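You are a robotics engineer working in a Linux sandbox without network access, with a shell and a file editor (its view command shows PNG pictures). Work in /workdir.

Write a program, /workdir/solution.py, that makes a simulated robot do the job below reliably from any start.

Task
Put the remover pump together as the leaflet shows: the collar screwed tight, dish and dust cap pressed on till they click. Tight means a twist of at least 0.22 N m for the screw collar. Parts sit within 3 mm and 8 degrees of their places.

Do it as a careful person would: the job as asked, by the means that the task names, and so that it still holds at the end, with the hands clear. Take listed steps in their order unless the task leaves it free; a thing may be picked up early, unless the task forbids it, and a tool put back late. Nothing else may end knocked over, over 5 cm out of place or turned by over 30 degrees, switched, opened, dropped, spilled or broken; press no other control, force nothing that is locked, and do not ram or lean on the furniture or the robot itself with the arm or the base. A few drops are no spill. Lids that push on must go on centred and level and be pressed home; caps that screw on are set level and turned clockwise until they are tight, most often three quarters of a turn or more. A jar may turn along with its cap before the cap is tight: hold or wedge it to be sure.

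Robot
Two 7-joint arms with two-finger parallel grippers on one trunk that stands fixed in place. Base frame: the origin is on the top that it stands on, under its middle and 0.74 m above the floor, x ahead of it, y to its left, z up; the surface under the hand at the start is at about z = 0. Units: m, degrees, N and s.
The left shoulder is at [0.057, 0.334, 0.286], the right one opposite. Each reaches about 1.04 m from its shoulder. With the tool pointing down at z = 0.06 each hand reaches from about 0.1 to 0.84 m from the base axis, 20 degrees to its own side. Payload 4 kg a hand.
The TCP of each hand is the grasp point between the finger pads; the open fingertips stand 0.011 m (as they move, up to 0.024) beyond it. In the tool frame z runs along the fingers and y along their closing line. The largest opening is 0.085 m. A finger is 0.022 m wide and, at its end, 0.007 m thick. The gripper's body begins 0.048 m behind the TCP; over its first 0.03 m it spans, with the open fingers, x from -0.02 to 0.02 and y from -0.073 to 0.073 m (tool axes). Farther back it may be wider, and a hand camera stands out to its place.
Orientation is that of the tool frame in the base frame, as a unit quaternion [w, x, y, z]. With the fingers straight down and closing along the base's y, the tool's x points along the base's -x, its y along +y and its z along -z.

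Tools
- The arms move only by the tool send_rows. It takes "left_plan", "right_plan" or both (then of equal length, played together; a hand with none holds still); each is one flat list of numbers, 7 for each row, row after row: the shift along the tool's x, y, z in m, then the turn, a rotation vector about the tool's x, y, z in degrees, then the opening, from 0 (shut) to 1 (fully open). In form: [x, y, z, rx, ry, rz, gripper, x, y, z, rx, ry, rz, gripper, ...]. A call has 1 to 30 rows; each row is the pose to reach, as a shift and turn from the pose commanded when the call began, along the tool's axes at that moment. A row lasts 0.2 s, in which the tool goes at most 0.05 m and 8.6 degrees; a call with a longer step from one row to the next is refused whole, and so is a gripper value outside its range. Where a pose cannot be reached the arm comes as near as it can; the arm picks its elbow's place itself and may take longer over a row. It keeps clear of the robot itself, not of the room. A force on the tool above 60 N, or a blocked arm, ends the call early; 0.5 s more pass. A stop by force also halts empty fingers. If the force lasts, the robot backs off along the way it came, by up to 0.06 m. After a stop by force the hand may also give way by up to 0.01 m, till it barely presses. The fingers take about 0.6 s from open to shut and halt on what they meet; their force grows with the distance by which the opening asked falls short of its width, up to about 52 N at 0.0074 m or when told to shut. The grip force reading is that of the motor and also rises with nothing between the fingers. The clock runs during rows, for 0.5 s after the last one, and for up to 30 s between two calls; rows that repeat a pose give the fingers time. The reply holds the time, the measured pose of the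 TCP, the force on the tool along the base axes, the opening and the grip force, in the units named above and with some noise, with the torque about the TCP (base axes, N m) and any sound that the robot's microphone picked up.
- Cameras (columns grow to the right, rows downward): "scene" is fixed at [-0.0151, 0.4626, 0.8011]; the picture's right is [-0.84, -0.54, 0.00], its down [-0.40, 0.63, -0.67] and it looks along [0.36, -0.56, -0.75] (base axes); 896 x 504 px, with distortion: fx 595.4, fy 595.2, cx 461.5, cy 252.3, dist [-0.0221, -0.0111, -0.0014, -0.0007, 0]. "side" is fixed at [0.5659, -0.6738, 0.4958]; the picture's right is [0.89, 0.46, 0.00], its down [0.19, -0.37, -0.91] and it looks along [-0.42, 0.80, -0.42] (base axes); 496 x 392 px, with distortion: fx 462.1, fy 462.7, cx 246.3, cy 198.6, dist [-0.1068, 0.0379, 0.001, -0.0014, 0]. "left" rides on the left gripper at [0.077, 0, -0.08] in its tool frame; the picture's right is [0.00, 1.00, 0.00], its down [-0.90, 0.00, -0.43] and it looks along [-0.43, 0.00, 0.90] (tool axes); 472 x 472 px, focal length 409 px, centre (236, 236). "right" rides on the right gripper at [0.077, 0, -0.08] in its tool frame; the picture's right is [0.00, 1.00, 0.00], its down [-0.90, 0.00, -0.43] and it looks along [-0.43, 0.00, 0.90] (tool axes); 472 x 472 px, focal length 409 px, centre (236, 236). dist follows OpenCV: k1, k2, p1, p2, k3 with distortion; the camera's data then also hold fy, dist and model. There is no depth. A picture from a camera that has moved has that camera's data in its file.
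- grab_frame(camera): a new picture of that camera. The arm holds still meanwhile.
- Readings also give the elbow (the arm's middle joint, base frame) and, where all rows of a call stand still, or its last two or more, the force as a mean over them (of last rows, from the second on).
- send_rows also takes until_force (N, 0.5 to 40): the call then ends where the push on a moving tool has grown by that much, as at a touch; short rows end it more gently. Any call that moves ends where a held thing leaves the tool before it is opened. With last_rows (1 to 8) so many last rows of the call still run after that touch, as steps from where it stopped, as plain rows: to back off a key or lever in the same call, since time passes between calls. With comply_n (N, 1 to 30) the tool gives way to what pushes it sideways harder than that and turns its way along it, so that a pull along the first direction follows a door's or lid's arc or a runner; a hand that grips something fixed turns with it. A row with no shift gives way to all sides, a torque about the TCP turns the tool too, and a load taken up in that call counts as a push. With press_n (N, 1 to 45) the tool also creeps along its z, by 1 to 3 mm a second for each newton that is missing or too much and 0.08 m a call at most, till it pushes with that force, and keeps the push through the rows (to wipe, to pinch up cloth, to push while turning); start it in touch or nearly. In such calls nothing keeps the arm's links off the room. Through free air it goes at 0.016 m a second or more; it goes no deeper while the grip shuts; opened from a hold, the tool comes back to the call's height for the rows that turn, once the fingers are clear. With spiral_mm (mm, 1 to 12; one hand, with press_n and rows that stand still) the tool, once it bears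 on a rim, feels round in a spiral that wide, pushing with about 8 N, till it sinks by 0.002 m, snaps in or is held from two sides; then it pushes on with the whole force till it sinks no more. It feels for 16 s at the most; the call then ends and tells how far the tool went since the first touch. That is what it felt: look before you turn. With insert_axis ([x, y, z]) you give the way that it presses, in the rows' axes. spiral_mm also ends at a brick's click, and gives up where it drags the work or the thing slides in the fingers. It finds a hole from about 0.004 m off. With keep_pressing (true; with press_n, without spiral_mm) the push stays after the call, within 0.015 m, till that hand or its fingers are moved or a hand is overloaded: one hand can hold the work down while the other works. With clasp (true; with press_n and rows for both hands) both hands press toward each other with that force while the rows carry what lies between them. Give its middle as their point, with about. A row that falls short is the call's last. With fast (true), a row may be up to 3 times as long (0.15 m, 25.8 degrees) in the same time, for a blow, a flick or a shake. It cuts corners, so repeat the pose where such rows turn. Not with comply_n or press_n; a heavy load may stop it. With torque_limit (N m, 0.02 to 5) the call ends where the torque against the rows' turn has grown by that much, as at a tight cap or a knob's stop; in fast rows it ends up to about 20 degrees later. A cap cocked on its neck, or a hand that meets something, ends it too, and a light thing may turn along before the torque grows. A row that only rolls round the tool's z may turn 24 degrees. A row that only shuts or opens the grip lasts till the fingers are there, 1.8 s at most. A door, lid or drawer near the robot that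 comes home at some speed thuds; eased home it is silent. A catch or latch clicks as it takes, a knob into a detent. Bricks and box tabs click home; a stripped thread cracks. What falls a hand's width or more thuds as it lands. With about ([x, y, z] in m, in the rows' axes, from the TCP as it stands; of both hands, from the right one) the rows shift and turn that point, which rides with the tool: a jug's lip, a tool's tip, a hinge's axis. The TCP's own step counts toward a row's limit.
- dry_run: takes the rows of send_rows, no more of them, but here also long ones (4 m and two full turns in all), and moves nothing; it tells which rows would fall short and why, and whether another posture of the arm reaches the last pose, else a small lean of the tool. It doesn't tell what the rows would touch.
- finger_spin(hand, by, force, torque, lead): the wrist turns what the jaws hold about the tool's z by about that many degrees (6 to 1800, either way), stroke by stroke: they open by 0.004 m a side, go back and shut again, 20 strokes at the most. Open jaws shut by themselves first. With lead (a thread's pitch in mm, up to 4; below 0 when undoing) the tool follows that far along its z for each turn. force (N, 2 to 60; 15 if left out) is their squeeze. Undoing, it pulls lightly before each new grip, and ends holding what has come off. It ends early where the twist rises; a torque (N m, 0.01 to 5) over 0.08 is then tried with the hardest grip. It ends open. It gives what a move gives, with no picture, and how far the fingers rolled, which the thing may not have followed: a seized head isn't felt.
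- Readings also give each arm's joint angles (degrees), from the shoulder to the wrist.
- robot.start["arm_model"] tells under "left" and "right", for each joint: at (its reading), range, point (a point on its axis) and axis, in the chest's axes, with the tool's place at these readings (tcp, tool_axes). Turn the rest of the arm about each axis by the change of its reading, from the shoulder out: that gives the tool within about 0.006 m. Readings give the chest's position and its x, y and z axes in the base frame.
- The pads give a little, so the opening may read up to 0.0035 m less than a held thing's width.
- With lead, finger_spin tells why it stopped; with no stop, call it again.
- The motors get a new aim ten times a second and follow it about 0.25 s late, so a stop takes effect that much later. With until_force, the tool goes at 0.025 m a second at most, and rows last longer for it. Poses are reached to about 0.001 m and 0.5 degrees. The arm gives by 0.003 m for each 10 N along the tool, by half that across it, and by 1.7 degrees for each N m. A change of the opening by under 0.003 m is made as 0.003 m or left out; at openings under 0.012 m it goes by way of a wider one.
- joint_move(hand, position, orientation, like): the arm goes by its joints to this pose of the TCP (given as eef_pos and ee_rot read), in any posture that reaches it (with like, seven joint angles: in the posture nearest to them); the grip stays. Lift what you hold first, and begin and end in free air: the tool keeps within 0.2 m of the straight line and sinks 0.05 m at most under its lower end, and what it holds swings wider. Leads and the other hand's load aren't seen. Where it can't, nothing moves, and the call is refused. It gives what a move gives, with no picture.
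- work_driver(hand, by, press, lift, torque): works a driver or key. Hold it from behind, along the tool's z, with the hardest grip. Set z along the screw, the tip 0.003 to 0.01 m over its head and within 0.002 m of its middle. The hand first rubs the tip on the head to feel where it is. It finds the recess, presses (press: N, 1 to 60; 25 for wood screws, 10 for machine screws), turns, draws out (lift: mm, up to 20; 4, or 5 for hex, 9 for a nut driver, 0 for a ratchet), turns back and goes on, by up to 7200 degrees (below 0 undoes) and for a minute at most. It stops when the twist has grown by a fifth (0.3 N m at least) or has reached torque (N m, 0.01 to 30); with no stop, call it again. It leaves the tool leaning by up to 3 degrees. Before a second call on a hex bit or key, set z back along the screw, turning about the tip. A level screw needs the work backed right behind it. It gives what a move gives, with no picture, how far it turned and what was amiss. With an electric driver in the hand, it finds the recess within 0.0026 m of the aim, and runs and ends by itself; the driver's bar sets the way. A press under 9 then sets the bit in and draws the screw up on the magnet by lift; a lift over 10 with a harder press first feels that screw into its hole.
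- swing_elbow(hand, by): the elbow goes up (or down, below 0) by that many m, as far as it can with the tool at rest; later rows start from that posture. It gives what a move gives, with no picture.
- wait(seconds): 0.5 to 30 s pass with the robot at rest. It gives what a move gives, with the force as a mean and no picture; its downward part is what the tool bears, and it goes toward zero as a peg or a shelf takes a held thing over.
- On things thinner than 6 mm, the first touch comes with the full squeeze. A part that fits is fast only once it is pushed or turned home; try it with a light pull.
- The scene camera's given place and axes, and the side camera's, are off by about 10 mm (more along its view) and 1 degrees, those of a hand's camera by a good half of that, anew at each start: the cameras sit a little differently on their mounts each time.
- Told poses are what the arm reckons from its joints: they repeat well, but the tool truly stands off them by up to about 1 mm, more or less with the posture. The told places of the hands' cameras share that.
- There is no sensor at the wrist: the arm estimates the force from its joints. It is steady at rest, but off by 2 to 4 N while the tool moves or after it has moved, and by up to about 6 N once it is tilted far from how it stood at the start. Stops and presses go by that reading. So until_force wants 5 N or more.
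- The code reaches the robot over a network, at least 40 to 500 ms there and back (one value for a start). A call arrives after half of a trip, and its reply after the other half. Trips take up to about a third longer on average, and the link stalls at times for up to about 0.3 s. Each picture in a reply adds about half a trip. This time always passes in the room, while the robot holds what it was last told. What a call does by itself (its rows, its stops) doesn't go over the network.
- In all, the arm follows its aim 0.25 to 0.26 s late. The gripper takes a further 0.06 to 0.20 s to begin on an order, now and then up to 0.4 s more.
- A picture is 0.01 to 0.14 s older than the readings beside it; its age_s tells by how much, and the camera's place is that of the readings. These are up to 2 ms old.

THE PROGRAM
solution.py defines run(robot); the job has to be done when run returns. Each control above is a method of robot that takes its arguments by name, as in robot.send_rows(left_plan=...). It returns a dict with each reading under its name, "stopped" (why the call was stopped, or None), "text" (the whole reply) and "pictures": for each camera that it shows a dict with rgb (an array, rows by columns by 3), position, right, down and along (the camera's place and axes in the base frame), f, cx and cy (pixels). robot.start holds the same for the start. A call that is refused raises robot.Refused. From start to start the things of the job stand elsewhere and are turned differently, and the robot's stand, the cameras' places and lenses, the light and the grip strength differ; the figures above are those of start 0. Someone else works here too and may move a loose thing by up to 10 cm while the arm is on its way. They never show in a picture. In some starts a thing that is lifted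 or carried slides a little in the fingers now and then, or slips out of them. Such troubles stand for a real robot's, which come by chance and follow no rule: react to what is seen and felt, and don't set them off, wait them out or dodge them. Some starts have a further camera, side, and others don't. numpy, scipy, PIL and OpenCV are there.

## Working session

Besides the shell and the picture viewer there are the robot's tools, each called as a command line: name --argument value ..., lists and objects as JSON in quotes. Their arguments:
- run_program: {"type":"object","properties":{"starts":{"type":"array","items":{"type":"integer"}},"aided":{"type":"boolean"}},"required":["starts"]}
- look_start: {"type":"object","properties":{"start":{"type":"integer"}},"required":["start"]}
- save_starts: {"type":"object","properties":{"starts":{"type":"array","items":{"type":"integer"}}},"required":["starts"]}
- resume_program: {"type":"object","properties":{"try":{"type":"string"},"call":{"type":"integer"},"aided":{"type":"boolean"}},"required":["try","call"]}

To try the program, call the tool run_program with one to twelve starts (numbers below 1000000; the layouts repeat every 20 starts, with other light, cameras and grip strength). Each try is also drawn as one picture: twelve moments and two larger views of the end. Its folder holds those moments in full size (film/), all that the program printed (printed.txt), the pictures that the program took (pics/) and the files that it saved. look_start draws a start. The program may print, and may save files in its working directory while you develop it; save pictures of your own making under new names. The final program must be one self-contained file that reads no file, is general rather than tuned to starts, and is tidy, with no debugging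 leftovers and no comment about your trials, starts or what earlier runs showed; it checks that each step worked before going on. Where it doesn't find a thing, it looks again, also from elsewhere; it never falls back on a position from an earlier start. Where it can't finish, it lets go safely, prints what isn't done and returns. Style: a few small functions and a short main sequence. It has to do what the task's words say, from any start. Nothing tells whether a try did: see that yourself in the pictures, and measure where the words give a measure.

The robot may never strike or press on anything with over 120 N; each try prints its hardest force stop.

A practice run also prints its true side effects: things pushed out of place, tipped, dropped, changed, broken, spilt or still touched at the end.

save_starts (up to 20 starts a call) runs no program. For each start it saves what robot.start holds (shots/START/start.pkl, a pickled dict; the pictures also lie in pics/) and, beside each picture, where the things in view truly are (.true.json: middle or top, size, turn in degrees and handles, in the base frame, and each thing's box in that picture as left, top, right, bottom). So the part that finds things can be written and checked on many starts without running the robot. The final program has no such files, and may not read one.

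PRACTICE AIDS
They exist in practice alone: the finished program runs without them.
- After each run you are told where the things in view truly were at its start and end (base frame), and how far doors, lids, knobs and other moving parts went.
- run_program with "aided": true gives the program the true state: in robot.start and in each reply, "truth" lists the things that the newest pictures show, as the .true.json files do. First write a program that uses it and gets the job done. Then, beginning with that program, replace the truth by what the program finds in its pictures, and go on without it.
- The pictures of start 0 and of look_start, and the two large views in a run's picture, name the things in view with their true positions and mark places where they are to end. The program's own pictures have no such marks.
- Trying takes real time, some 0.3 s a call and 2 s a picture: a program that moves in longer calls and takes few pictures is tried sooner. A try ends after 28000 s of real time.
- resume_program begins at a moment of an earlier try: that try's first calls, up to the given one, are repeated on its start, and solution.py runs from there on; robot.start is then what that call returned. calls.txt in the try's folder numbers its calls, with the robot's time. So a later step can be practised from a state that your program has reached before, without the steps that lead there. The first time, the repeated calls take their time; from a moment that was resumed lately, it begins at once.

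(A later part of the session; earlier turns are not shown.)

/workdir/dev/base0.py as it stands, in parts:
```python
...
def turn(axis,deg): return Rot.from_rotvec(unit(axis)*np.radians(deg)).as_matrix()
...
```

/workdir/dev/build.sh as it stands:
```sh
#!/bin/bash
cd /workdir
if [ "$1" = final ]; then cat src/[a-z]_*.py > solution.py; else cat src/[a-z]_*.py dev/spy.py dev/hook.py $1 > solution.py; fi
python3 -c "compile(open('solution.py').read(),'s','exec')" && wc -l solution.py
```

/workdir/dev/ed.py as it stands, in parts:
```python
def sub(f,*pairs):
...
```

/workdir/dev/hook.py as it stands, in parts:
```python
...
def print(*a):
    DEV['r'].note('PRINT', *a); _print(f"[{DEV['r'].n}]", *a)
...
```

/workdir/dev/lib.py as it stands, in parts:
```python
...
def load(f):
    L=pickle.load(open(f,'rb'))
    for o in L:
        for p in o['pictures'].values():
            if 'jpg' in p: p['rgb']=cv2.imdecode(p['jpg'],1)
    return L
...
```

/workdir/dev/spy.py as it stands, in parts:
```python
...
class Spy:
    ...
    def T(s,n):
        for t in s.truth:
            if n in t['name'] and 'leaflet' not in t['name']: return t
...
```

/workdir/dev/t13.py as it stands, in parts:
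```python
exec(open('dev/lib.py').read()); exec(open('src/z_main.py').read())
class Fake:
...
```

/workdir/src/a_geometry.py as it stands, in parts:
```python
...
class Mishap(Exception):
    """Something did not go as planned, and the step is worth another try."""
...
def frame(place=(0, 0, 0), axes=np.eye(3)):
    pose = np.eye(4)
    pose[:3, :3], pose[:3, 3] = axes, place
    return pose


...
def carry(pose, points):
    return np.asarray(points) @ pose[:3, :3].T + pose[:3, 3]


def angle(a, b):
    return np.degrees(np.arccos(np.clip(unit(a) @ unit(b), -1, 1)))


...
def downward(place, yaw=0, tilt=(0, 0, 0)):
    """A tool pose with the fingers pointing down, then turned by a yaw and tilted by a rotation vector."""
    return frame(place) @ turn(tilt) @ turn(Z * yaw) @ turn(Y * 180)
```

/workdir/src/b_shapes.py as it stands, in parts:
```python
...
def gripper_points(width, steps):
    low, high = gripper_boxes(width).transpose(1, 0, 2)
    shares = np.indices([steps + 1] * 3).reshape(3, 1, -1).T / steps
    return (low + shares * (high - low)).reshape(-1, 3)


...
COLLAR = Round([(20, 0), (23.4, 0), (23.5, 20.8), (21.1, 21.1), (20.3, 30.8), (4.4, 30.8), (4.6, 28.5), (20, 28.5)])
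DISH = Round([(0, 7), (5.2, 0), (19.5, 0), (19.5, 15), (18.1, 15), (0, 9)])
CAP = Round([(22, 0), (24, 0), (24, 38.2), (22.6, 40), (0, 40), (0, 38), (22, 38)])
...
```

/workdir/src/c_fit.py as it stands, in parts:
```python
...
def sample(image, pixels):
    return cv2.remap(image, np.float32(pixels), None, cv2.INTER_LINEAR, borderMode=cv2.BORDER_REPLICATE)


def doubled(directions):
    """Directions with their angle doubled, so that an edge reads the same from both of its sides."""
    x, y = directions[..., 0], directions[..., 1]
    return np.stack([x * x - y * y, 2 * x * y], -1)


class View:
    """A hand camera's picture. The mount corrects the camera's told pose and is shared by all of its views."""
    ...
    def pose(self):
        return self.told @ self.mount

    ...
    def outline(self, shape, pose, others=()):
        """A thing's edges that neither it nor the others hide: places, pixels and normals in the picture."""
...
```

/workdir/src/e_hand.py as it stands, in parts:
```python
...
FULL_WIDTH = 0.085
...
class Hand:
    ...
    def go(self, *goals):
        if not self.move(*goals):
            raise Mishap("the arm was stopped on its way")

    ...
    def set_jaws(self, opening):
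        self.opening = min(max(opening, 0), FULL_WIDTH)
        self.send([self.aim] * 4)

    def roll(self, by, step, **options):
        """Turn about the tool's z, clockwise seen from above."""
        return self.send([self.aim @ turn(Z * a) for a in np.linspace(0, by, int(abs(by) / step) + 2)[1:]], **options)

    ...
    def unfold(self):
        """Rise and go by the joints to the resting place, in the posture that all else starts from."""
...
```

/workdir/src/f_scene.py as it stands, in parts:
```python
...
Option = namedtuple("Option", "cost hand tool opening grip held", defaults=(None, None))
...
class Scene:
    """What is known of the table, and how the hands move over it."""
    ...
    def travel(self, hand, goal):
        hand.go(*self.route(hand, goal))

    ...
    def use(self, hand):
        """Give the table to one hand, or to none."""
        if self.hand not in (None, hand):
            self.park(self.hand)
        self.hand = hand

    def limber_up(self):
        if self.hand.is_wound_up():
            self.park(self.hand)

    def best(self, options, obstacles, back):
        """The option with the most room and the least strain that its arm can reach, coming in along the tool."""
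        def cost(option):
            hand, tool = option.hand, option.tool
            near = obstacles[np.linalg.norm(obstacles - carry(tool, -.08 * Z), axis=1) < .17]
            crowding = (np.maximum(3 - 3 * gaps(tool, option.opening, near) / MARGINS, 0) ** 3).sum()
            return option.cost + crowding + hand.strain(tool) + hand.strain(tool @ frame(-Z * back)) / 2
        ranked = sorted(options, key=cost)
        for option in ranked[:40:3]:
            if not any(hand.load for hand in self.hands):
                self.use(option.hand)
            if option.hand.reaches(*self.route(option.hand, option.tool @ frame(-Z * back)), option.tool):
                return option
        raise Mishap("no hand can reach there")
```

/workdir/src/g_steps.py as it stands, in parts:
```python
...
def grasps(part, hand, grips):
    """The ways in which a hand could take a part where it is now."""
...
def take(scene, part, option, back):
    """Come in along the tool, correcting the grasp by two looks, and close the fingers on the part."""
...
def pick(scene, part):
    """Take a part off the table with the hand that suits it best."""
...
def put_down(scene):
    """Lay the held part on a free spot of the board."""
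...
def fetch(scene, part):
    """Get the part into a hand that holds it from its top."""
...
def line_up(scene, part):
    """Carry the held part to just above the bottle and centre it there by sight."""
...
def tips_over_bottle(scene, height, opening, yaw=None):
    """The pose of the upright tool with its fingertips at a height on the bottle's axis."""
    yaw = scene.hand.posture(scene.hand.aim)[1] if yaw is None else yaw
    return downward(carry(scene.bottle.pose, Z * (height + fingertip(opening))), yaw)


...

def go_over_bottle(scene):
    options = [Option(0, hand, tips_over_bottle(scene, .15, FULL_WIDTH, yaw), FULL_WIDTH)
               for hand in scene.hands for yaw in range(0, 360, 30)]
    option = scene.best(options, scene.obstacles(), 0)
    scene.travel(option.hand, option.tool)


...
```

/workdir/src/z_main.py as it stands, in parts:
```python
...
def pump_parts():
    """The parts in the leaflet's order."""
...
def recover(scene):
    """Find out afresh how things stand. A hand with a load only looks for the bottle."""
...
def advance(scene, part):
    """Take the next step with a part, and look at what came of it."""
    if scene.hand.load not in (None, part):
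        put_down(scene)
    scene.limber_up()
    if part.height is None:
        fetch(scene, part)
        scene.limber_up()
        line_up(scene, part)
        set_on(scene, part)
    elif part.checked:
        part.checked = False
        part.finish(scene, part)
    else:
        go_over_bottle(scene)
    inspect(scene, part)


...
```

```bash
cd /workdir && dev/t 033_start213 60 185 190 | grep -v "dry_run\|measure \(board\|bottle\|leaflet\|cap\|dish\|collar\|plunger\|spring\)\|w=85\|p=\[29[0-9.]* -*6[12]\|p=\[30[0-9.]* -*6[12]"
```

```text
## sight bottle [254.3 -39.2 10.5] tilt 0.0 moved [-0.0 -0.0 0.0] agr 0.77  err=[-0.7 -0.2 -0.0] tt=0 
## sight seal [254.1 -38.7 86.5] tilt 1.5 moved [-0.3 0.4 -2.0] agr 0.79  err=[-0.8 0.3 -1.5] tt=0 k=0 ev=[0.46 0.46]
## best pick 92 left cost 15.8 strain 0.4 span 0.48 [5.0 19.0 0.0 33.0 -69.0] gaps [8 9 4 2 3 20 35 35 24 20 18] 90 0.1s
66 l p=[353.3 22.5 157.4] F=[1.5 -0.3 -0.1] w=16.8/0.0  
## measure barrel [323.9 49.8 9.6] tilt 76.1 moved [0.1 -0.2 -0.5] agr 0.63  err=[0.1 -0.3 1.1] tt=76 
68 l p=[324.8 30.4 78.9] F=[-0.2 -0.7 1.8] w=16.8/0.0 {uf: 9} 
## measure barrel [324.3 49.9 9.4] tilt 75.9 moved [0.4 0.1 -0.2] agr 0.59  err=[0.5 -0.3 1.0] tt=76 
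## take barrel [324.0 49.8 9.6] tilt 75.5 moved [-0.3 -0.1 0.2] agr 0.64  err=[0.4 -0.4 1.5] tt=76 
70 l p=[310.6 34.2 36.4] F=[0.4 -0.9 -1.0] w=16.8/0.2 {uf: 9} 
71 l p=[310.7 34.0 36.8] F=[0.4 -0.8 -1.1] w=4.3/45.5  
## best hand_over 40 left cost 1.9 strain 0.2 span 0.37 [-40.0 -0.0 0.0 90.0 -32.0] gaps [92 99 99 99 82 84 78 81 66 88 99] None 0.0s
73 l p=[323.6 26.5 183.9] F=[-0.8 -0.1 -1.8] w=0.0/40.5  ['heard: thud' ': the held thing left the tool
## PRINT Trouble with the barrel: it slipped out of the fingers
75 l p=[270.0 319.2 265.7] F=[0.3 2.5 0.6] w=0.0/39.9  
83 r p=[268.8 -319.4 264.4] F=[1.1 -0.4 0.2] w=50.3/0.2  
## search barrel 7.3s [205.5 -16.8 14.0] tilt 79 agr 0.59  err=[0.1 0.6 1.4] tt=78
## best pick 132 right cost 14.0 strain 0.2 span 0.39 [-9.0 -16.0 0.0 -156.0 -89.0] gaps [-2 -3 -9 -4 20 25 26 23 7 31 29] 90 0.1s
## best drag_clear 48 right cost 0.0 strain 0.1 span 0.41 [0.0 0.0 0.0 -105.0 -19.0] gaps [9 9 13 8 10 12 14 9 27 49 58] None 0.1s
92 r p=[259.9 8.9 88.6] F=[-0.6 1.2 0.4] w=0.0/40.3  
93 r p=[259.7 8.6 67.8] F=[0.7 0.9 2.3] w=0.0/40.3 {uf: 5} [": FORCE
94 r p=[215.4 17.8 44.2] F=[0.3 2.1 0.3] w=0.0/40.2 {pn: 7} 
95 r p=[215.0 18.6 143.7] F=[1.5 0.9 0.3] w=0.0/40.3  
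## PRINT Trouble with the barrel: it lay too hemmed in and was drawn clear
104 r p=[368.3 -339.2 266.6] F=[0.8 1.1 1.0] w=0.0/40.2  
## search barrel 8.5s [205.8 -17.3 12.9] tilt 78 agr 0.58  err=[-0.4 0.1 0.6] tt=78
## best pick 116 left cost 20.2 strain 0.5 span 0.41 [13.0 -33.0 0.0 21.0 -33.0] gaps [10 15 15 10 -3 -4 -6 -5 17 30 24] 90 0.2s
## best drag_clear 48 right cost 0.0 strain 0.2 span 0.41 [0.0 0.0 0.0 -105.0 -19.0] gaps [5 5 10 4 6 7 12 5 28 50 60] None 0.1s
115 r p=[260.8 3.6 90.4] F=[-1.1 0.9 0.1] w=0.0/39.9  
116 r p=[260.9 5.0 62.1] F=[0.7 0.7 2.5] w=0.0/40.1 {uf: 5} [": FORCE
117 r p=[217.9 14.3 38.0] F=[1.9 0.8 1.0] w=0.0/39.9 {pn: 7} 
118 r p=[217.3 14.7 137.4] F=[1.5 0.0 0.2] w=0.0/39.6  
## PRINT Trouble with the barrel: it lay too hemmed in and was drawn clear
127 r p=[310.1 -419.6 265.4] F=[1.4 1.2 -0.2] w=0.0/39.7  
## search barrel 9.1s [205.5 -16.3 13.9] tilt 79 agr 0.50  err=[0.1 0.5 1.0] tt=79
## best pick 116 left cost 17.8 strain 0.5 span 0.40 [11.0 -33.0 0.0 19.0 -36.0] gaps [11 16 16 11 -4 -4 -5 -5 17 31 27] 90 0.2s
136 l p=[163.3 25.1 178.0] F=[-0.8 1.6 0.4] w=16.8/0.0  
137 l p=[149.2 -35.5 142.6] F=[-2.5 1.1 0.1] w=16.8/0.1  
## measure barrel [205.3 -17.5 13.1] tilt 79.1 moved [-0.2 -1.2 -0.8] agr 0.55  err=[-0.2 -0.6 0.4] tt=79 
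139 l p=[193.8 -22.4 72.6] F=[-0.1 0.2 -0.8] w=16.8/0.0 {uf: 9} 
## measure barrel [205.6 -17.1 12.8] tilt 78.7 moved [0.3 0.4 -0.3] agr 0.51  err=[0.1 -0.2 0.3] tt=79 
## take barrel [205.2 -17.4 13.1] tilt 78.9 moved [-0.5 -0.3 0.3] agr 0.56  err=[-0.3 -0.6 0.5] tt=79 
141 l p=[201.7 -20.1 63.5] F=[0.8 1.0 1.2] w=16.8/0.8 {uf: 9} [": FORCE
142 l p=[147.3 -35.3 141.4] F=[0.6 1.5 -0.9] w=16.8/0.0  
## PRINT Trouble with the barrel: something is in the way
143 l p=[282.0 528.8 317.5] F=[-1.6 0.9 1.0] w=16.8/0.2  
148 l p=[310.7 370.2 264.6] F=[0.8 1.0 0.8] w=16.8/0.1  
## measure barrel [205.5 -16.3 13.4] tilt 79.3 moved [0.3 1.0 0.3] agr 0.50  err=[0.1 0.4 0.4] tt=79 
## best pick 116 left cost 21.3 strain 0.5 span 0.40 [11.0 -33.0 0.0 19.0 -36.0] gaps [11 16 16 11 -3 -4 -5 -4 17 31 27] 90 0.1s
164 l p=[162.4 24.9 175.9] F=[0.5 1.4 -1.1] w=16.8/0.0  
165 l p=[149.5 -35.2 141.7] F=[-1.0 0.5 1.8] w=16.8/0.1  
## measure barrel [205.8 -16.8 12.6] tilt 78.7 moved [0.3 -0.5 -0.8] agr 0.55  err=[0.3 -0.1 0.2] tt=79 
167 l p=[194.8 -20.5 73.1] F=[0.3 -1.0 0.2] w=16.8/0.0 {uf: 9} 
## measure barrel [206.1 -16.9 12.4] tilt 78.6 moved [0.3 -0.1 -0.3] agr 0.54  err=[0.5 -0.1 0.0] tt=79 
## take barrel [206.3 -16.8 12.3] tilt 78.5 moved [0.2 0.1 -0.1] agr 0.58  err=[0.7 0.0 -0.1] tt=79 
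169 l p=[218.2 -12.3 36.5] F=[1.4 2.2 1.0] w=16.8/0.1 {uf: 9} 
170 l p=[218.6 -13.1 36.4] F=[1.8 2.1 1.4] w=4.7/47.0  
## best hand_over 40 left cost 5.1 strain 1.0 span 0.48 [-54.0 31.0 0.0 240.0 107.0] gaps [99 99 99 99 99 99 99 99 77 76 65] None 0.0s
172 l p=[280.4 -7.7 225.7] F=[-0.3 0.1 0.0] w=4.7/47.1  
173 l p=[358.1 -0.6 272.6] F=[1.0 1.4 -0.2] w=4.7/46.3  
174 l p=[370.0 -0.0 280.1] F=[0.5 1.4 -2.4] w=4.7/47.0  
## best hand_over 72 right cost 0.6 strain 0.2 span 0.34 [39.0 -15.0 0.0 -147.0 -23.0] gaps [41 60 75 82 42 61 77 84 99 99 99] 0 0.1s
176 r p=[311.2 -125.0 387.6] F=[0.3 2.1 -0.9] w=31.6/0.1  
## measure barrel [369.8 2.2 253.3] tilt 52.2 moved [-0.5 2.0 0.5] agr 0.52  err=[0.0 0.1 1.0] tt=51 
178 r p=[322.8 -95.7 352.4] F=[1.2 0.6 1.0] w=31.6/0.1 {uf: 9} 
## measure barrel [369.8 1.7 252.5] tilt 51.6 moved [0.0 -0.5 -0.7] agr 0.57  err=[0.1 -0.1 0.6] tt=52 
## take barrel [369.8 2.0 252.7] tilt 51.8 moved [0.0 0.2 0.2] agr 0.57  err=[0.1 0.0 0.7] tt=52 
180 r p=[332.6 -67.7 318.7] F=[1.5 0.1 0.0] w=31.6/0.0 {uf: 9} 
181 r p=[333.0 -67.8 318.9] F=[1.2 -1.6 2.6] w=19.9/19.6  
182 l p=[369.8 -0.1 280.0] F=[0.9 1.6 -1.1] w=25.0/0.1  
183 l p=[400.3 54.2 312.4] F=[0.1 -0.8 -0.8] w=25.0/0.0  
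## best line_up 24 right cost 0.0 strain 0.0 span 0.47 [-6.0 10.0 0.0 -150.0 -57.0] gaps [99 99 99 99 99 99 99 99 99 99 99] None 0.0s
```

```bash
cd /workdir && cat dev/ed.py; ls dev; cat > /tmp/e1.py <<'EOF'
exec(open('/workdir/dev/ed.py').read())
sub('f_scene.py', '''        ranked = sorted(options, key=cost)
        for option in ranked[:40:3]:
            if not''', '''        costs = np.array([cost(option) for option in options])
        for _ in options[:40]:
            option = options[costs.argmin()]
            if not''', '''                return option
        raise Mishap("no hand can reach there")''', '''                return option
            likeness = np.exp(-np.array([((other.tool - option.tool) ** 2).sum() for other in options]) / .15)
            costs += np.array([other.hand is option.hand for other in options]) * (.5 + (10 + costs.min()) * likeness)
        raise Mishap("no hand can reach there")''')
sub('g_steps.py', '''    options = [Option(0, hand, tips_over_bottle(scene, .15, FULL_WIDTH, yaw), FULL_WIDTH)''', '''    options = [Option(2 * (hand is not scene.hand), hand, tips_over_bottle(scene, .15, FULL_WIDTH, yaw), FULL_WIDTH)''')
sub('z_main.py', '''    elif part.checked:
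        part.checked = False
        part.finish(scene, part)
    else:
        go_over_bottle(scene)
''', '''    else:
        go_over_bottle(scene)
        if part.checked:
            part.checked = False
            part.finish(scene, part)
''')
EOF
python3 /tmp/e1.py; dev/build.sh; ls dev/x*.py; cat dev/$(ls -t dev | grep '^x' | head -1)
```

```text
def sub(f,*pairs):
    f='/workdir/src/'+f
    s=open(f).read()
    for a,b in zip(pairs[::2],pairs[1::2]):
        if isinstance(a,tuple):
            i=s.index(a[0]); j=s.index(a[1],i) if a[1] else len(s); s=s[:i]+b+s[j:]
        else:
            assert s.count(a)==1,(f,a,s.count(a)); s=s.replace(a,b)
    open(f,'w').write(s)
M0_left.npy
M0_right.npy
ba.py
base0.py
base1.py
build.sh
cal.pkl
e1.py
e2.py
e3.py
e4.py
ed.py
hook.py
lib.py
m0_left.npy
m0_right.npy
mont.py
ov.py
pics.py
rect.py
s1.py
sc21.pkl
sc23.pkl
sc26.pkl
sc27.pkl
sc28.pkl
sc29.pkl
sc30.pkl
sc33.pkl
sc36.pkl
sc37.pkl
spy.py
st.py
t
t1.py
t10.py
t11.py
t12.py
t13.py
t14.py
t2.py
t3.py
t4.py
t5.py
t6.py
t7.py
t8.py
t9.py
tr.sh
x0.py
x1.py
x10.py
x2.py
x3.py
x4.py
x5.py
x6.py
x7.py
x8.py
x9.py
1325 solution.py
dev/x0.py
dev/x1.py
dev/x10.py
dev/x2.py
dev/x3.py
dev/x4.py
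dev/x5.py
dev/x6.py
dev/x7.py
dev/x8.py
dev/x9.py


def run(robot):
    DEV['r'] = r = Spy(robot); DEV['fits'] = []
    h = Hand(r, "right"); h.opening = .04
    p = h.aim
    for f in (24, 35, 45, 45):
        h.press(f); _print(f, h.pose[:3, 3] * 1e3, h.reading('force'), h.snapped)
    h.opening = .044
    for f in (24, 35, 45):
        h.press(f); _print(f, h.pose[:3, 3] * 1e3, h.reading('force'), h.reading('grip_force'))
        if h.pose[2, 3] < p[2, 3] - .01: break
    h.ease()
    h.set_jaws(.06)
    h.go(frame(Z * .06) @ p)
```

```bash
cd /workdir && cat > dev/x11.py <<'EOF'


def lay(scene, part, pitch):
    pick(scene, part)
    giver, taker = scene.hands[::scene.hand.side]
    options = [Option(0, giver, downward([.33, 0, .25], yaw, X * -giver.side * pitch / 2 * (.98)), giver.width) for yaw in (90, -90)]
    scene.travel(giver, scene.best(options, scene.obstacles(), 0).tool)
    part.pose = giver.pose @ giver.held
    obstacles = np.vstack([scene.obstacles(), carry(giver.pose, gripper_points(giver.width, 5))])
    options = [o._replace(cost=o.cost * 5) for o in grasps(part, taker, [g for g in part.grips if g.pitch == pitch])]
    take(scene, part, scene.best(options, obstacles, .09), .09)
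    giver.load = None
    giver.set_jaws(giver.width + .02)
    giver.go(giver.aim @ frame(-Z * .07))
    scene.use(taker)
    put_down(scene)

def _run(robot):
    scene = Scene(robot, pump_parts())
    for hand in scene.hands:
        hand.unfold()
    recover(scene)
    P = {p.name: p for p in scene.parts}
    k = int(abs(robot.start['left_eef_pos'][0]) * 1e4) % 2
    for name, pitch in [[('cap', 90), ('dish', 180), ('collar', 180)], [('collar', 90), ('cap', 180), ('dish', 180)]][k]:
        part = P[name]
        try:
            lay(scene, part, pitch)
        except Mishap as e:
            print('LAY FAILED', name, pitch, e)
            if any(h.load for h in scene.hands):
                recover(scene); put_down(scene)
        for _ in range(4):
            try:
                recover(scene)
                print(name, 'true tilt', robot.T(name) and robot.T(name)['tilt'], 'seen', part.pose is not None and round(angle(part.pose[:3, 2], Z)))
                scene.limber_up()
                fetch(scene, part)
                scene.limber_up()
                line_up(scene, part)
                put_down(scene)
                print('OK', name, pitch)
                break
            except Mishap as e:
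                print('trouble', name, pitch, e)
        recover(scene)
EOF
dev/build.sh dev/x11.py
```

```text
1371 solution.py
```

run_program --starts '[0,3,7,11]' --aided true

```text
start 0: the program ran to its end; ended at 638 s after 303 calls; force stops 0; side effects: none; picture: runs/034_start0/film.png
truly, at the start (base frame, m): neck seal middle [0.236, 0.081, 0.02], turned -83.0 degrees; pump barrel middle [0.25, 0.212, 0.019], turned 69.0 degrees; coil spring middle [0.274, -0.05, 0.024], turned 60.0 degrees; pump plunger middle [0.226, 0.16, 0.026], turned -83.0 degrees; screw collar middle [0.381, 0.103, 0.021], turned 92.0 degrees; pump dish middle [0.256, 0.0, 0.018], turned 13.0 degrees; dust cap middle [0.309, -0.107, 0.03], turned 167.0 degrees; ribbon reel middle [0.618, -0.286, 0.015], turned 7.0 degrees; remover pump leaflet middle [0.538, 0.005, 0.133], turned -82.0 degrees; ribbon reel middle [0.594, -0.42, 0.015], turned 7.0 degrees; pump bottle middle [0.326, 0.001, 0.051], turned -83.0 degrees; wrapping paper pack middle [0.522, 0.458, 0.016], turned -80.0 degrees; small work board middle [0.286, -0.004, 0.037], turned -83.0 degrees
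truly, at the end (base frame, m): neck seal middle [0.236, 0.081, 0.02], turned -83.0 degrees; pump barrel middle [0.25, 0.212, 0.019], turned 69.0 degrees; coil spring middle [0.274, -0.05, 0.024], turned 60.0 degrees; pump plunger middle [0.226, 0.16, 0.026], turned -83.0 degrees; screw collar middle [0.233, -0.008, 0.025], turned -133.0 degrees; pump dish middle [0.348, -0.097, 0.018], turned -54.0 degrees; dust cap middle [0.303, -0.153, 0.03], turned 166.0 degrees; pump bottle middle [0.326, 0.001, 0.051], turned -83.0 degrees; remover pump leaflet middle [0.538, 0.005, 0.133], turned -82.0 degrees; small work board middle [0.286, -0.004, 0.037], turned -83.0 degrees; purple shorts middle [0.204, 0.539, 0.038], its own corners (two of the hem, then the upper outer ends) [[0.199, 0.493, 0.005], [0.328, 0.518, 0.005], [0.313, 0.621, 0.01], [0.163, 0.628, 0.006]], the middle of its top edge [0.277, 0.568, 0.005], 18% lying open; washing tub middle [0.224, 0.548, 0.043], turned 7.0 degrees; wrapping paper pack middle [0.522, 0.458, 0.016], turned -80.0 degrees
[75] cap true tilt 90 seen 90
[105] OK cap 90
[169] dish true tilt 180 seen 0
[187] OK dish 180
[250] collar true tilt 180 seen 180
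[286] OK collar 180

start 3: the program ran to its end; ended at 669 s after 312 calls; force stops 0; side effects: none; picture: runs/034_start3/film.png
truly, at the start (base frame, m): neck seal middle [0.257, 0.152, 0.02], turned -84.0 degrees; pump barrel middle [0.402, -0.085, 0.021], turned 14.0 degrees; coil spring middle [0.277, 0.112, 0.024], turned 43.0 degrees; pump plunger middle [0.378, 0.326, 0.016], turned 50.0 degrees; screw collar middle [0.433, -0.017, 0.015], turned 54.0 degrees; pump dish middle [0.286, 0.007, 0.018], turned -111.0 degrees; dust cap middle [0.31, -0.064, 0.03], turned -70.0 degrees; pump bottle middle [0.346, 0.071, 0.051], turned -84.0 degrees; remover pump leaflet middle [0.569, 0.071, 0.133], turned -83.0 degrees; small work board middle [0.306, 0.067, 0.037], turned -84.0 degrees; wrapping paper pack middle [0.548, 0.525, 0.016], turned -81.0 degrees; ribbon reel middle [0.634, -0.22, 0.015], turned 6.0 degrees
truly, at the end (base frame, m): neck seal middle [0.257, 0.152, 0.02], turned -84.0 degrees; pump barrel middle [0.401, -0.085, 0.021], turned 14.0 degrees; coil spring middle [0.277, 0.112, 0.024], turned 43.0 degrees; pump plunger middle [0.378, 0.326, 0.016], turned 50.0 degrees; screw collar middle [0.3, -0.109, 0.025], turned -79.0 degrees; pump dish middle [0.263, 0.237, 0.018], turned 105.0 degrees; dust cap middle [0.331, -0.005, 0.03], turned -14.0 degrees; pump bottle middle [0.346, 0.071, 0.051], turned -84.0 degrees; small work board middle [0.306, 0.067, 0.037], turned -84.0 degrees; purple shorts middle [0.231, 0.61, 0.038], its own corners (two of the hem, then the upper outer ends) [[0.226, 0.564, 0.005], [0.355, 0.587, 0.005], [0.341, 0.691, 0.01], [0.191, 0.7, 0.006]], the middle of its top edge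 [0.304, 0.639, 0.005], 18% lying open; remover pump leaflet middle [0.569, 0.071, 0.133], turned -83.0 degrees; washing tub middle [0.251, 0.619, 0.043], turned 6.0 degrees; ribbon reel middle [0.634, -0.22, 0.015], turned 6.0 degrees; wrapping paper pack middle [0.548, 0.525, 0.016], turned -81.0 degrees; ribbon reel middle [0.608, -0.353, 0.015], turned 6.0 degrees
[75] cap true tilt 90 seen 90
[109] OK cap 90
[176] dish true tilt 180 seen 0
[196] OK dish 180
[257] collar true tilt 180 seen 180
[278] trouble collar 180 the arm was stopped on its way
[282] collar true tilt 100 seen 101
[293] OK collar 180

start 7: the program ran to its end; ended at 603 s after 288 calls; force stops 0; side effects: none; picture: runs/034_start7/film.png
truly, at the start (base frame, m): neck seal middle [0.232, 0.141, 0.02], turned -89.0 degrees; pump barrel middle [0.395, 0.228, 0.015], turned 60.0 degrees; coil spring middle [0.356, 0.136, 0.024], turned -123.0 degrees; pump plunger middle [0.235, 0.079, 0.026], turned 78.0 degrees; screw collar middle [0.353, -0.029, 0.025], turned 39.0 degrees; pump dish middle [0.24, 0.025, 0.018], turned 29.0 degrees; dust cap middle [0.271, -0.163, 0.03], turned -104.0 degrees; remover pump leaflet middle [0.543, 0.055, 0.133], turned -89.0 degrees; pump bottle middle [0.313, 0.052, 0.051], turned -89.0 degrees; ribbon reel middle [0.572, -0.265, 0.015], turned 1.0 degrees; small work board middle [0.273, 0.051, 0.037], turned -89.0 degrees; ribbon reel middle [0.534, -0.396, 0.015], turned 1.0 degrees; wrapping paper pack middle [0.558, 0.485, 0.016], turned -86.0 degrees
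truly, at the end (base frame, m): neck seal middle [0.232, 0.141, 0.02], turned -89.0 degrees; pump barrel middle [0.394, 0.228, 0.015], turned 60.0 degrees; coil spring middle [0.356, 0.136, 0.024], turned -123.0 degrees; pump plunger middle [0.235, 0.079, 0.026], turned 78.0 degrees; screw collar middle [0.298, -0.074, 0.025], turned 57.0 degrees; pump dish middle [0.225, -0.023, 0.018], turned 37.0 degrees; dust cap middle [0.247, 0.226, 0.03], turned 180.0 degrees; pump bottle middle [0.313, 0.052, 0.051], turned -89.0 degrees; purple shorts middle [0.251, 0.6, 0.038], its own corners (two of the hem, then the upper outer ends) [[0.241, 0.554, 0.005], [0.372, 0.565, 0.005], [0.368, 0.669, 0.01], [0.22, 0.693, 0.006]], the middle of its top edge [0.326, 0.621, 0.005], 18% lying open; washing tub middle [0.272, 0.606, 0.043], turned 1.0 degrees; small work board middle [0.273, 0.051, 0.037], turned -89.0 degrees; remover pump leaflet middle [0.544, 0.051, 0.133], turned -89.0 degrees; ribbon reel middle [0.572, -0.265, 0.015], turned 1.0 degrees; wrapping paper pack middle [0.558, 0.485, 0.016], turned -86.0 degrees
[44] LAY FAILED collar 90 the arm was stopped on its way
[68] collar true tilt 0 seen 0
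[78] trouble collar 90 it is not where it was
[93] collar true tilt 0 seen 0
[111] OK collar 90
[176] cap true tilt 180 seen 0
[193] OK cap 180
[255] dish true tilt 180 seen 0
[273] OK dish 180

start 11: the program ran to its end; ended at 591 s after 248 calls; force stops 0; side effects: none; picture: runs/034_start11/film.png
truly, at the start (base frame, m): neck seal middle [0.233, 0.181, 0.02], turned -88.0 degrees; pump barrel middle [0.398, 0.291, 0.011], turned -15.0 degrees; coil spring middle [0.297, 0.16, 0.024], turned -119.0 degrees; pump plunger middle [0.344, 0.32, 0.026], turned -100.0 degrees; screw collar middle [0.382, -0.023, 0.021], turned 134.0 degrees; pump dish middle [0.234, 0.027, 0.018], turned 82.0 degrees; dust cap middle [0.292, -0.112, 0.03], turned -119.0 degrees; pump bottle middle [0.316, 0.094, 0.051], turned -88.0 degrees; remover pump leaflet middle [0.546, 0.101, 0.133], turned -88.0 degrees; small work board middle [0.276, 0.092, 0.037], turned -88.0 degrees; ribbon reel middle [0.582, -0.218, 0.015], turned 2.0 degrees
truly, at the end (base frame, m): neck seal middle [0.233, 0.181, 0.02], turned -88.0 degrees; pump barrel middle [0.398, 0.291, 0.011], turned -15.0 degrees; coil spring middle [0.297, 0.16, 0.024], turned -119.0 degrees; pump plunger middle [0.344, 0.32, 0.026], turned -100.0 degrees; screw collar middle [0.302, -0.013, 0.025], turned 137.0 degrees; pump dish middle [0.228, 0.036, 0.018], turned -96.0 degrees; dust cap middle [0.257, -0.088, 0.03], turned -155.0 degrees; pump bottle middle [0.316, 0.094, 0.051], turned -88.0 degrees; purple shorts middle [0.242, 0.64, 0.038], its own corners (two of the hem, then the upper outer ends) [[0.233, 0.594, 0.005], [0.364, 0.608, 0.005], [0.358, 0.712, 0.01], [0.209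, 0.733, 0.006]], the middle of its top edge [0.317, 0.663, 0.005], 18% lying open; remover pump leaflet middle [0.546, 0.101, 0.133], turned -88.0 degrees; washing tub middle [0.263, 0.647, 0.043], turned 2.0 degrees; small work board middle [0.276, 0.092, 0.037], turned -88.0 degrees; ribbon reel middle [0.582, -0.218, 0.015], turned 2.0 degrees; ribbon reel middle [0.546, -0.349, 0.015], turned 2.0 degrees; wrapping paper pack middle [0.552, 0.532, 0.016], turned -85.0 degrees
[35] LAY FAILED collar 90 it is not where it was
[50] collar true tilt 0 seen 0
[67] OK collar 90
[131] cap true tilt 180 seen 0
[151] OK cap 180
[213] dish true tilt 180 seen 0
[233] OK dish 180
```

```bash
cd /workdir && cat dev/ov.py dev/lib.py && dev/t 034_start11 118 240 190 | grep "cap\|dish\|best" | grep -v dry_run; python3 dev/ov.py runs/034_start11 4 .55 133-147 215-229
```

```text
import sys,glob,cv2,numpy as np
d,cols,sc=sys.argv[1],int(sys.argv[2]),float(sys.argv[3]); ims=[]
for f in sorted(glob.glob(d+'/o*.jpg')):
    n=int(f.split('/')[-1][1:4])
    if len(sys.argv)>4 and not any(int(s.split('-')[0])<=n<=int(s.split('-')[-1]) for s in sys.argv[4:]): continue
    im=cv2.imread(f)[:,-708:]; ims.append(cv2.resize(im,None,fx=sc,fy=sc,interpolation=cv2.INTER_AREA))
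h,w=ims[0].shape[:2]; M=np.zeros((-(-len(ims)//cols)*h,cols*w,3),np.uint8)
for k,i in enumerate(ims): M[k//cols*h:k//cols*h+h,k%cols*w:k%cols*w+w]=i
cv2.imwrite('/workdir/v/a.png',M)
import glob,pickle,json,sys,time
for _f in sorted(glob.glob('/workdir/src/[a-y]_*.py')): exec(compile(open(_f).read(),_f,'exec'))
def load(f):
    L=pickle.load(open(f,'rb'))
    for o in L:
        for p in o['pictures'].values():
            if 'jpg' in p: p['rgb']=cv2.imdecode(p['jpg'],1)
    return L
def views(f,h,mount):
    out=[]
    for o in load(f):
        if h in o['pictures']:
            s=o['state']; tool=frame(s[h+'_eef_pos'],Rotation.from_quat(np.roll(s[h+'_ee_rot'],-1)).as_matrix())
            v=View(o['pictures'][h],mount,tool,s[h+'_grip_width']); v.rgb=o['pictures'][h]['rgb']; v.name=o.get('name'); v.o=o; out.append(v)
    return out
def truth(s):
    T={}
    for f in glob.glob(f'/workdir/shots/{s%20}/pics/*.true.json'):
        for t in json.load(open(f))['things']: T[t['name'].split()[-1]]=t
    return T
def vtruth(V):
    return {t['name'].split()[-1]:t for v in V for t in v.o.get('truth',[])}
def overlay(v,things,sc=3,crop=None,col=(0,0,255)):
    im=cv2.resize(v.rgb[...,::-1],None,fx=sc,fy=sc,interpolation=cv2.INTER_CUBIC)
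    for k,(sh,pose) in enumerate(things):
        _,px,_=v.outline(sh,pose,things[:k]+things[k+1:])
        for p in px: cv2.circle(im,tuple(int(x) for x in ((p+.5)*sc-.5)*16),12,col,-1,cv2.LINE_AA,4)
    if crop is not None:
        c,r=crop; c=np.int32((v.project(np.array(c))+.5)*sc); r=int(r*sc)
        im=cv2.copyMakeBorder(im,2000,2000,2000,2000,0); c=np.clip(c,-1000,2400)+2000; im=im[c[1]-r:c[1]+r,c[0]-r:c[0]+r].copy()
    cv2.putText(im,str(v.name),(3,14),0,.5,(0,255,255)); return im
def mont(ims,cols,f='v/a.png'):
    h=max(i.shape[0] for i in ims); w=max(i.shape[1] for i in ims)
    M=np.zeros((-(-len(ims)//cols)*h,cols*w,3),np.uint8)
    for k,i in enumerate(ims): M[k//cols*h:k//cols*h+i.shape[0],k%cols*w:k%cols*w+i.shape[1]]=i
    cv2.imwrite(f,M)
np.set_printoptions(precision=2,suppress=True,linewidth=170)
STARTS=[21,23,26,27,28,29,30,33,36,37]
## measure dish [234.3 26.5 9.9] tilt 0.0 moved [0.2 0.2 0.0] agr 0.80  err=[0.3 -0.5 -0.6] tt=0 
## search cap 5.6s [262.8 -88.0 10.0] tilt 0 agr 0.80  err=[-0.2 -0.0 0.0] tt=180
## PRINT cap true tilt 180 seen 0
## best pick 336 left cost 0.5 strain 0.0 span 0.48 [0.0 0.0 0.0 166.0 85.0] gaps [34 48 63 71 22 22 28 36 61 86 86] 0 0.3s
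## measure cap [263.4 -88.2 10.1] tilt 0.0 moved [0.6 -0.2 0.0] agr 0.78  err=[0.4 -0.2 0.1] tt=180 
## measure cap [262.9 -88.2 10.1] tilt 0.0 moved [-0.5 -0.0 0.0] agr 0.68  err=[-0.1 -0.2 0.1] tt=180 
## take cap [263.1 -88.1 10.1] tilt 0.0 moved [0.2 0.1 0.0] agr 0.77  err=[0.1 -0.1 0.1] tt=180 
## best line_up 24 left cost 0.0 strain 0.0 span 0.39 [-0.0 -0.0 0.0 166.0 64.0] gaps [98 99 99 99 62 73 83 90 99 99 99] None 0.0s
## sight cap [315.5 93.8 97.9] tilt 0.5 moved [-0.4 -0.0 -1.0] agr 0.56  err=[-0.7 -0.2 -1.1] tt=180 k=0 ev=[0.54 0.34 0.32 0.53 0.24 0.36]
## sight cap [316.4 93.0 98.2] tilt 0.5 moved [-0.6 -0.1 -0.9] agr 0.55  err=[-0.8 0.0 -1.8] tt=180 k=0 ev=[0.55]
## best put_down 680 left cost 4.9 strain 0.0 span 0.47 [0.0 0.0 0.0 180.0 100.0] gaps [15 27 42 50 24 19 15 17 38 62 62] None 0.8s
## PRINT OK cap 180
## measure dish [234.2 26.5 9.9] tilt 0.0 moved [-0.2 0.0 -0.0] agr 0.79  err=[0.2 -0.5 -0.6] tt=0 
## search cap 5.9s [256.2 -88.4 10.0] tilt 0 agr 0.81  err=[-0.8 -0.4 0.0] tt=180
## best pick 336 right cost 0.0 strain 0.0 span 0.41 [0.0 0.0 0.0 -84.0 -3.0] gaps [23 19 17 20 17 30 46 54 25 32 47] 0 0.4s
## measure dish [234.4 25.6 9.9] tilt 0.0 moved [0.2 -0.8 0.0] agr 0.72  err=[0.4 -1.4 -0.6] tt=0 
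## measure dish [234.1 25.7 10.0] tilt 0.0 moved [-0.3 0.1 0.0] agr 0.57  err=[0.1 -1.3 -0.5] tt=0 
## take dish [234.2 25.6 10.0] tilt 0.0 moved [0.1 -0.0 0.0] agr 0.69  err=[0.2 -1.4 -0.5] tt=0 
## best lay 2 right cost 0.0 strain 4.5 span 0.28 [88.0 -0.0 0.0 -90.0 50.0] gaps [99 99 99 99 99 99 99 99 99 99 99] None 0.0s
## best lay 168 left cost 33.2 strain 0.1 span 0.35 [-90.0 20.0 -0.0 167.0 21.0] gaps [16 25 35 35 17 26 36 35 62 85 77] 180 0.2s
## measure dish [329.2 27.8 249.0] tilt 86.2 moved [-0.7 0.1 0.3] agr 0.48  err=[-0.8 -0.7 -0.5] tt=88 
## measure dish [328.8 28.2 249.2] tilt 87.0 moved [-0.4 0.4 0.2] agr 0.49  err=[-1.0 -0.3 -0.4] tt=88 
## take dish [328.6 28.0 249.4] tilt 87.9 moved [-0.2 -0.3 0.2] agr 0.53  err=[-1.1 -0.5 -0.3] tt=88 
## best put_down 680 left cost 6.2 strain 0.0 span 0.37 [0.0 0.0 0.0 180.0 97.0] gaps [28 33 18 17 31 38 48 44 30 37 39] None 0.8s
## measure cap [256.6 -87.8 10.0] tilt 0.0 moved [0.4 0.6 0.0] agr 0.80  err=[-0.4 0.2 0.0] tt=180 
## search dish 3.0s [231.9 10.6 10.0] tilt 0 agr 0.81  err=[-0.1 -0.4 -0.5] tt=180
## PRINT dish true tilt 180 seen 0
## best pick 336 right cost 0.0 strain 0.0 span 0.39 [0.0 0.0 0.0 -75.0 7.0] gaps [18 14 14 19 15 30 46 54 33 44 61] 0 0.4s
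## measure dish [232.7 9.7 9.9] tilt 0.0 moved [0.8 -0.9 -0.0] agr 0.71  err=[0.7 -1.3 -0.6] tt=180 
## measure dish [232.8 10.0 9.9] tilt 0.0 moved [0.1 0.4 -0.0] agr 0.52  err=[0.8 -1.0 -0.6] tt=180 
## take dish [232.8 9.9 9.9] tilt 0.0 moved [0.0 -0.1 -0.0] agr 0.64  err=[0.8 -1.1 -0.6] tt=180 
## best line_up 24 right cost 0.0 strain 0.0 span 0.52 [-0.0 -0.0 0.0 -75.0 11.0] gaps [65 75 84 87 74 85 93 92 99 99 99] None 0.0s
## sight dish [315.8 93.4 100.1] tilt 2.3 moved [-0.3 -0.7 -0.2] agr 0.39  err=[-0.5 -0.7 -0.4] tt=180 k=0 ev=[0.36 0.27 0.15 0.27 0.18 0.16]
## sight dish [316.7 92.6 99.0] tilt 1.0 moved [0.2 0.5 -0.5] agr 0.38  err=[-0.4 -1.5 -0.5] tt=178 k=0 ev=[0.37]
## best put_down 680 right cost 6.2 strain 0.0 span 0.41 [0.0 0.0 0.0 -90.0 -10.0] gaps [30 25 19 19 6 24 40 48 20 27 45] None 0.7s
## PRINT OK dish 180
```

View /workdir/v/a.png

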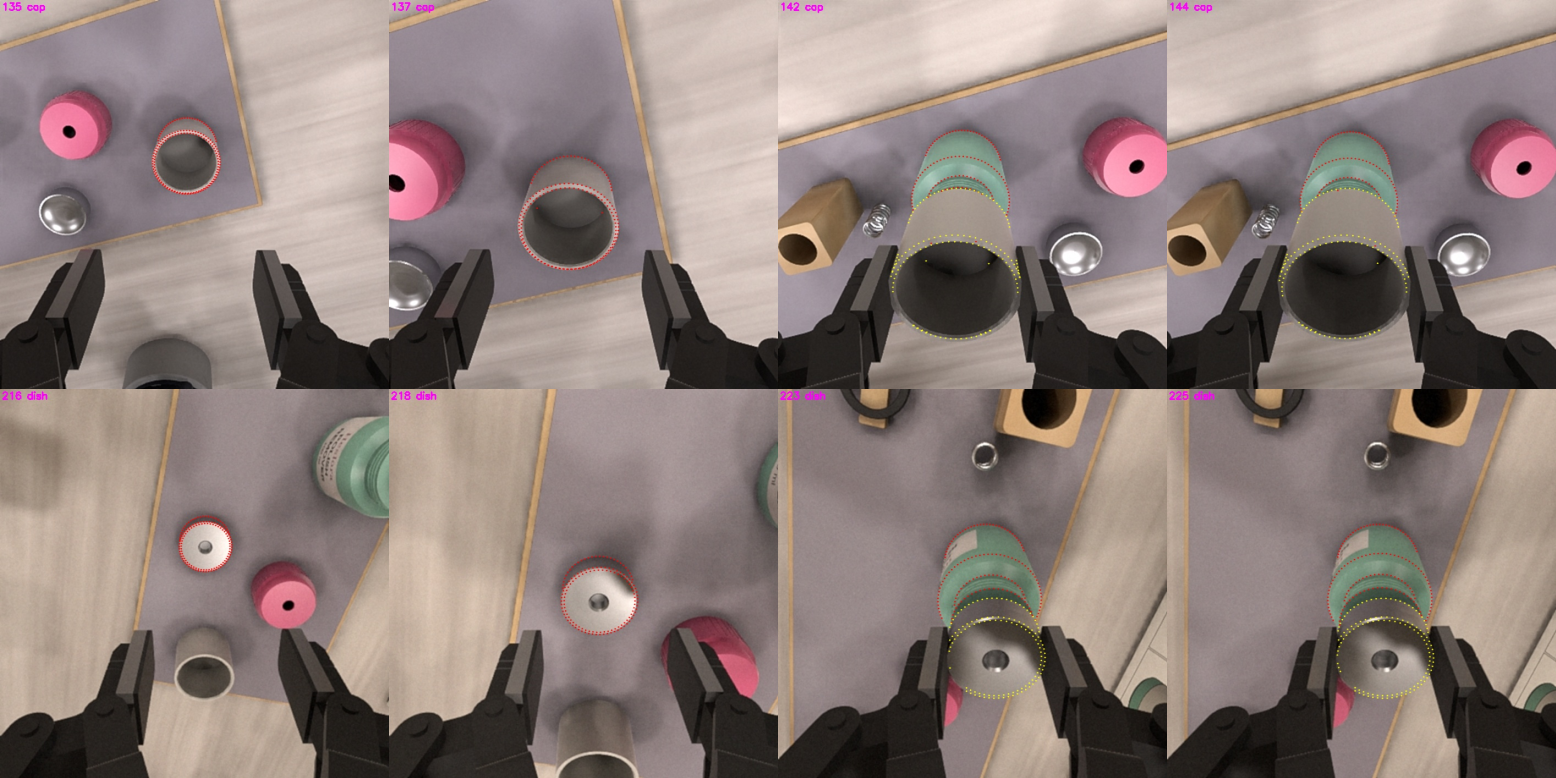

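```bash
cd /workdir && cat > dev/t15.py <<'EOF'
exec(open('/workdir/dev/lib.py').read())
from multiprocessing import Pool
def flipped(shape,pose): return pose@frame(Z*shape.height)@turn(Y*180)
def tell(shape,up,V):
    down=flipped(shape,up); found=[np.zeros(3)]
    for v in V:
        _,px,n=v.outline(shape,down); q=v.outline(shape,up)[1]
        if len(px)==0 or len(q)==0: continue
        own=cKDTree(q).query(px)[0]>4
        if own.any(): found.append((sample(v.grain,px[None,own])[0]*doubled(n[own])).sum(1))
    return np.concatenate(found).mean()
def job(d):
    out=[]
    try: F=pickle.load(open(d+'/fits.pkl','rb'))
    except Exception: return out
    L=load(d+'/log.pkl')
    def mk(o):
        h=list(o['pictures'])[0]; s=o['state']; tool=frame(s[h+'_eef_pos'],Rotation.from_quat(np.roll(s[h+'_ee_rot'],-1)).as_matrix())
        return View(o['pictures'][h],F['mounts'][h],tool,s[h+'_grip_width'])
    N={int(o['name']):o for o in L}
    for f in F['fits']:
        name,_,_,_,p=f['things'][0]
        if f['who']=='take' and name in('dish','cap','collar') and abs(p[2,2])>.8 and p[2,3]<.1:
            sh=dict(dish=DISH,cap=CAP,collar=COLLAR)[name]; up=p if p[2,2]>0 else flipped(sh,p)
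            t=[t for t in N[f['views'][0]].get('truth',[]) if name in t['name']]
            if not t: continue
            V=[mk(N[n]) for n in f['views']]
            S=[mk(o) for n,o in N.items() if n<f['views'][0] and list(o['pictures'].values())[0]['along'][2]<-.995][-6:]
            out.append((name,t[0]['tilt']>90,d[5:],tell(sh,up,S),tell(sh,up,V[:1]),tell(sh,up,V[1:])))
    return out
R=sum(Pool(6).map(job,sorted(glob.glob('runs/02[67]*')+glob.glob('runs/03[1345]*'))),[])
for name in('dish','cap','collar'):
    a=np.array([r[3:] for r in R if r[0]==name and not r[1]]); print(name,'up',len(a),'median',np.median(a,0),'top',np.sort(a,0)[-4:].T)
    for r in R:
        if r[0]==name and r[1]: print('  down',r[2],np.array(r[3:]))
EOF
nproc; python3 dev/t15.py
```

```text
2
dish up 45 median [-0.06 -0.09 -0.01] top [[0.13 0.13 0.18 0.19]
 [0.02 0.05 0.18 0.25]
 [0.14 0.14 0.16 0.17]]
  down 034_start0 [0.58 0.66 0.63]
  down 034_start11 [0.79 0.74 0.67]
  down 034_start3 [0.77 0.77 0.48]
  down 034_start7 [0.67 0.71 0.53]
cap up 43 median [ 0. -0.  0.] top [[0.01 0.01 0.01 0.02]
 [0.01 0.01 0.01 0.01]
 [0.02 0.04 0.04 0.07]]
  down 034_start11 [0.36 0.12 0.12]
  down 034_start7 [0.2  0.1  0.05]
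collar up 47 median [0.04 0.03 0.03] top [[0.07 0.07 0.07 0.09]
 [0.09 0.09 0.11 0.12]
 [0.08 0.08 0.08 0.11]]
  down 034_start0 [0.43 0.61 0.72]
  down 034_start3 [0.43 0.61 0.76]
```

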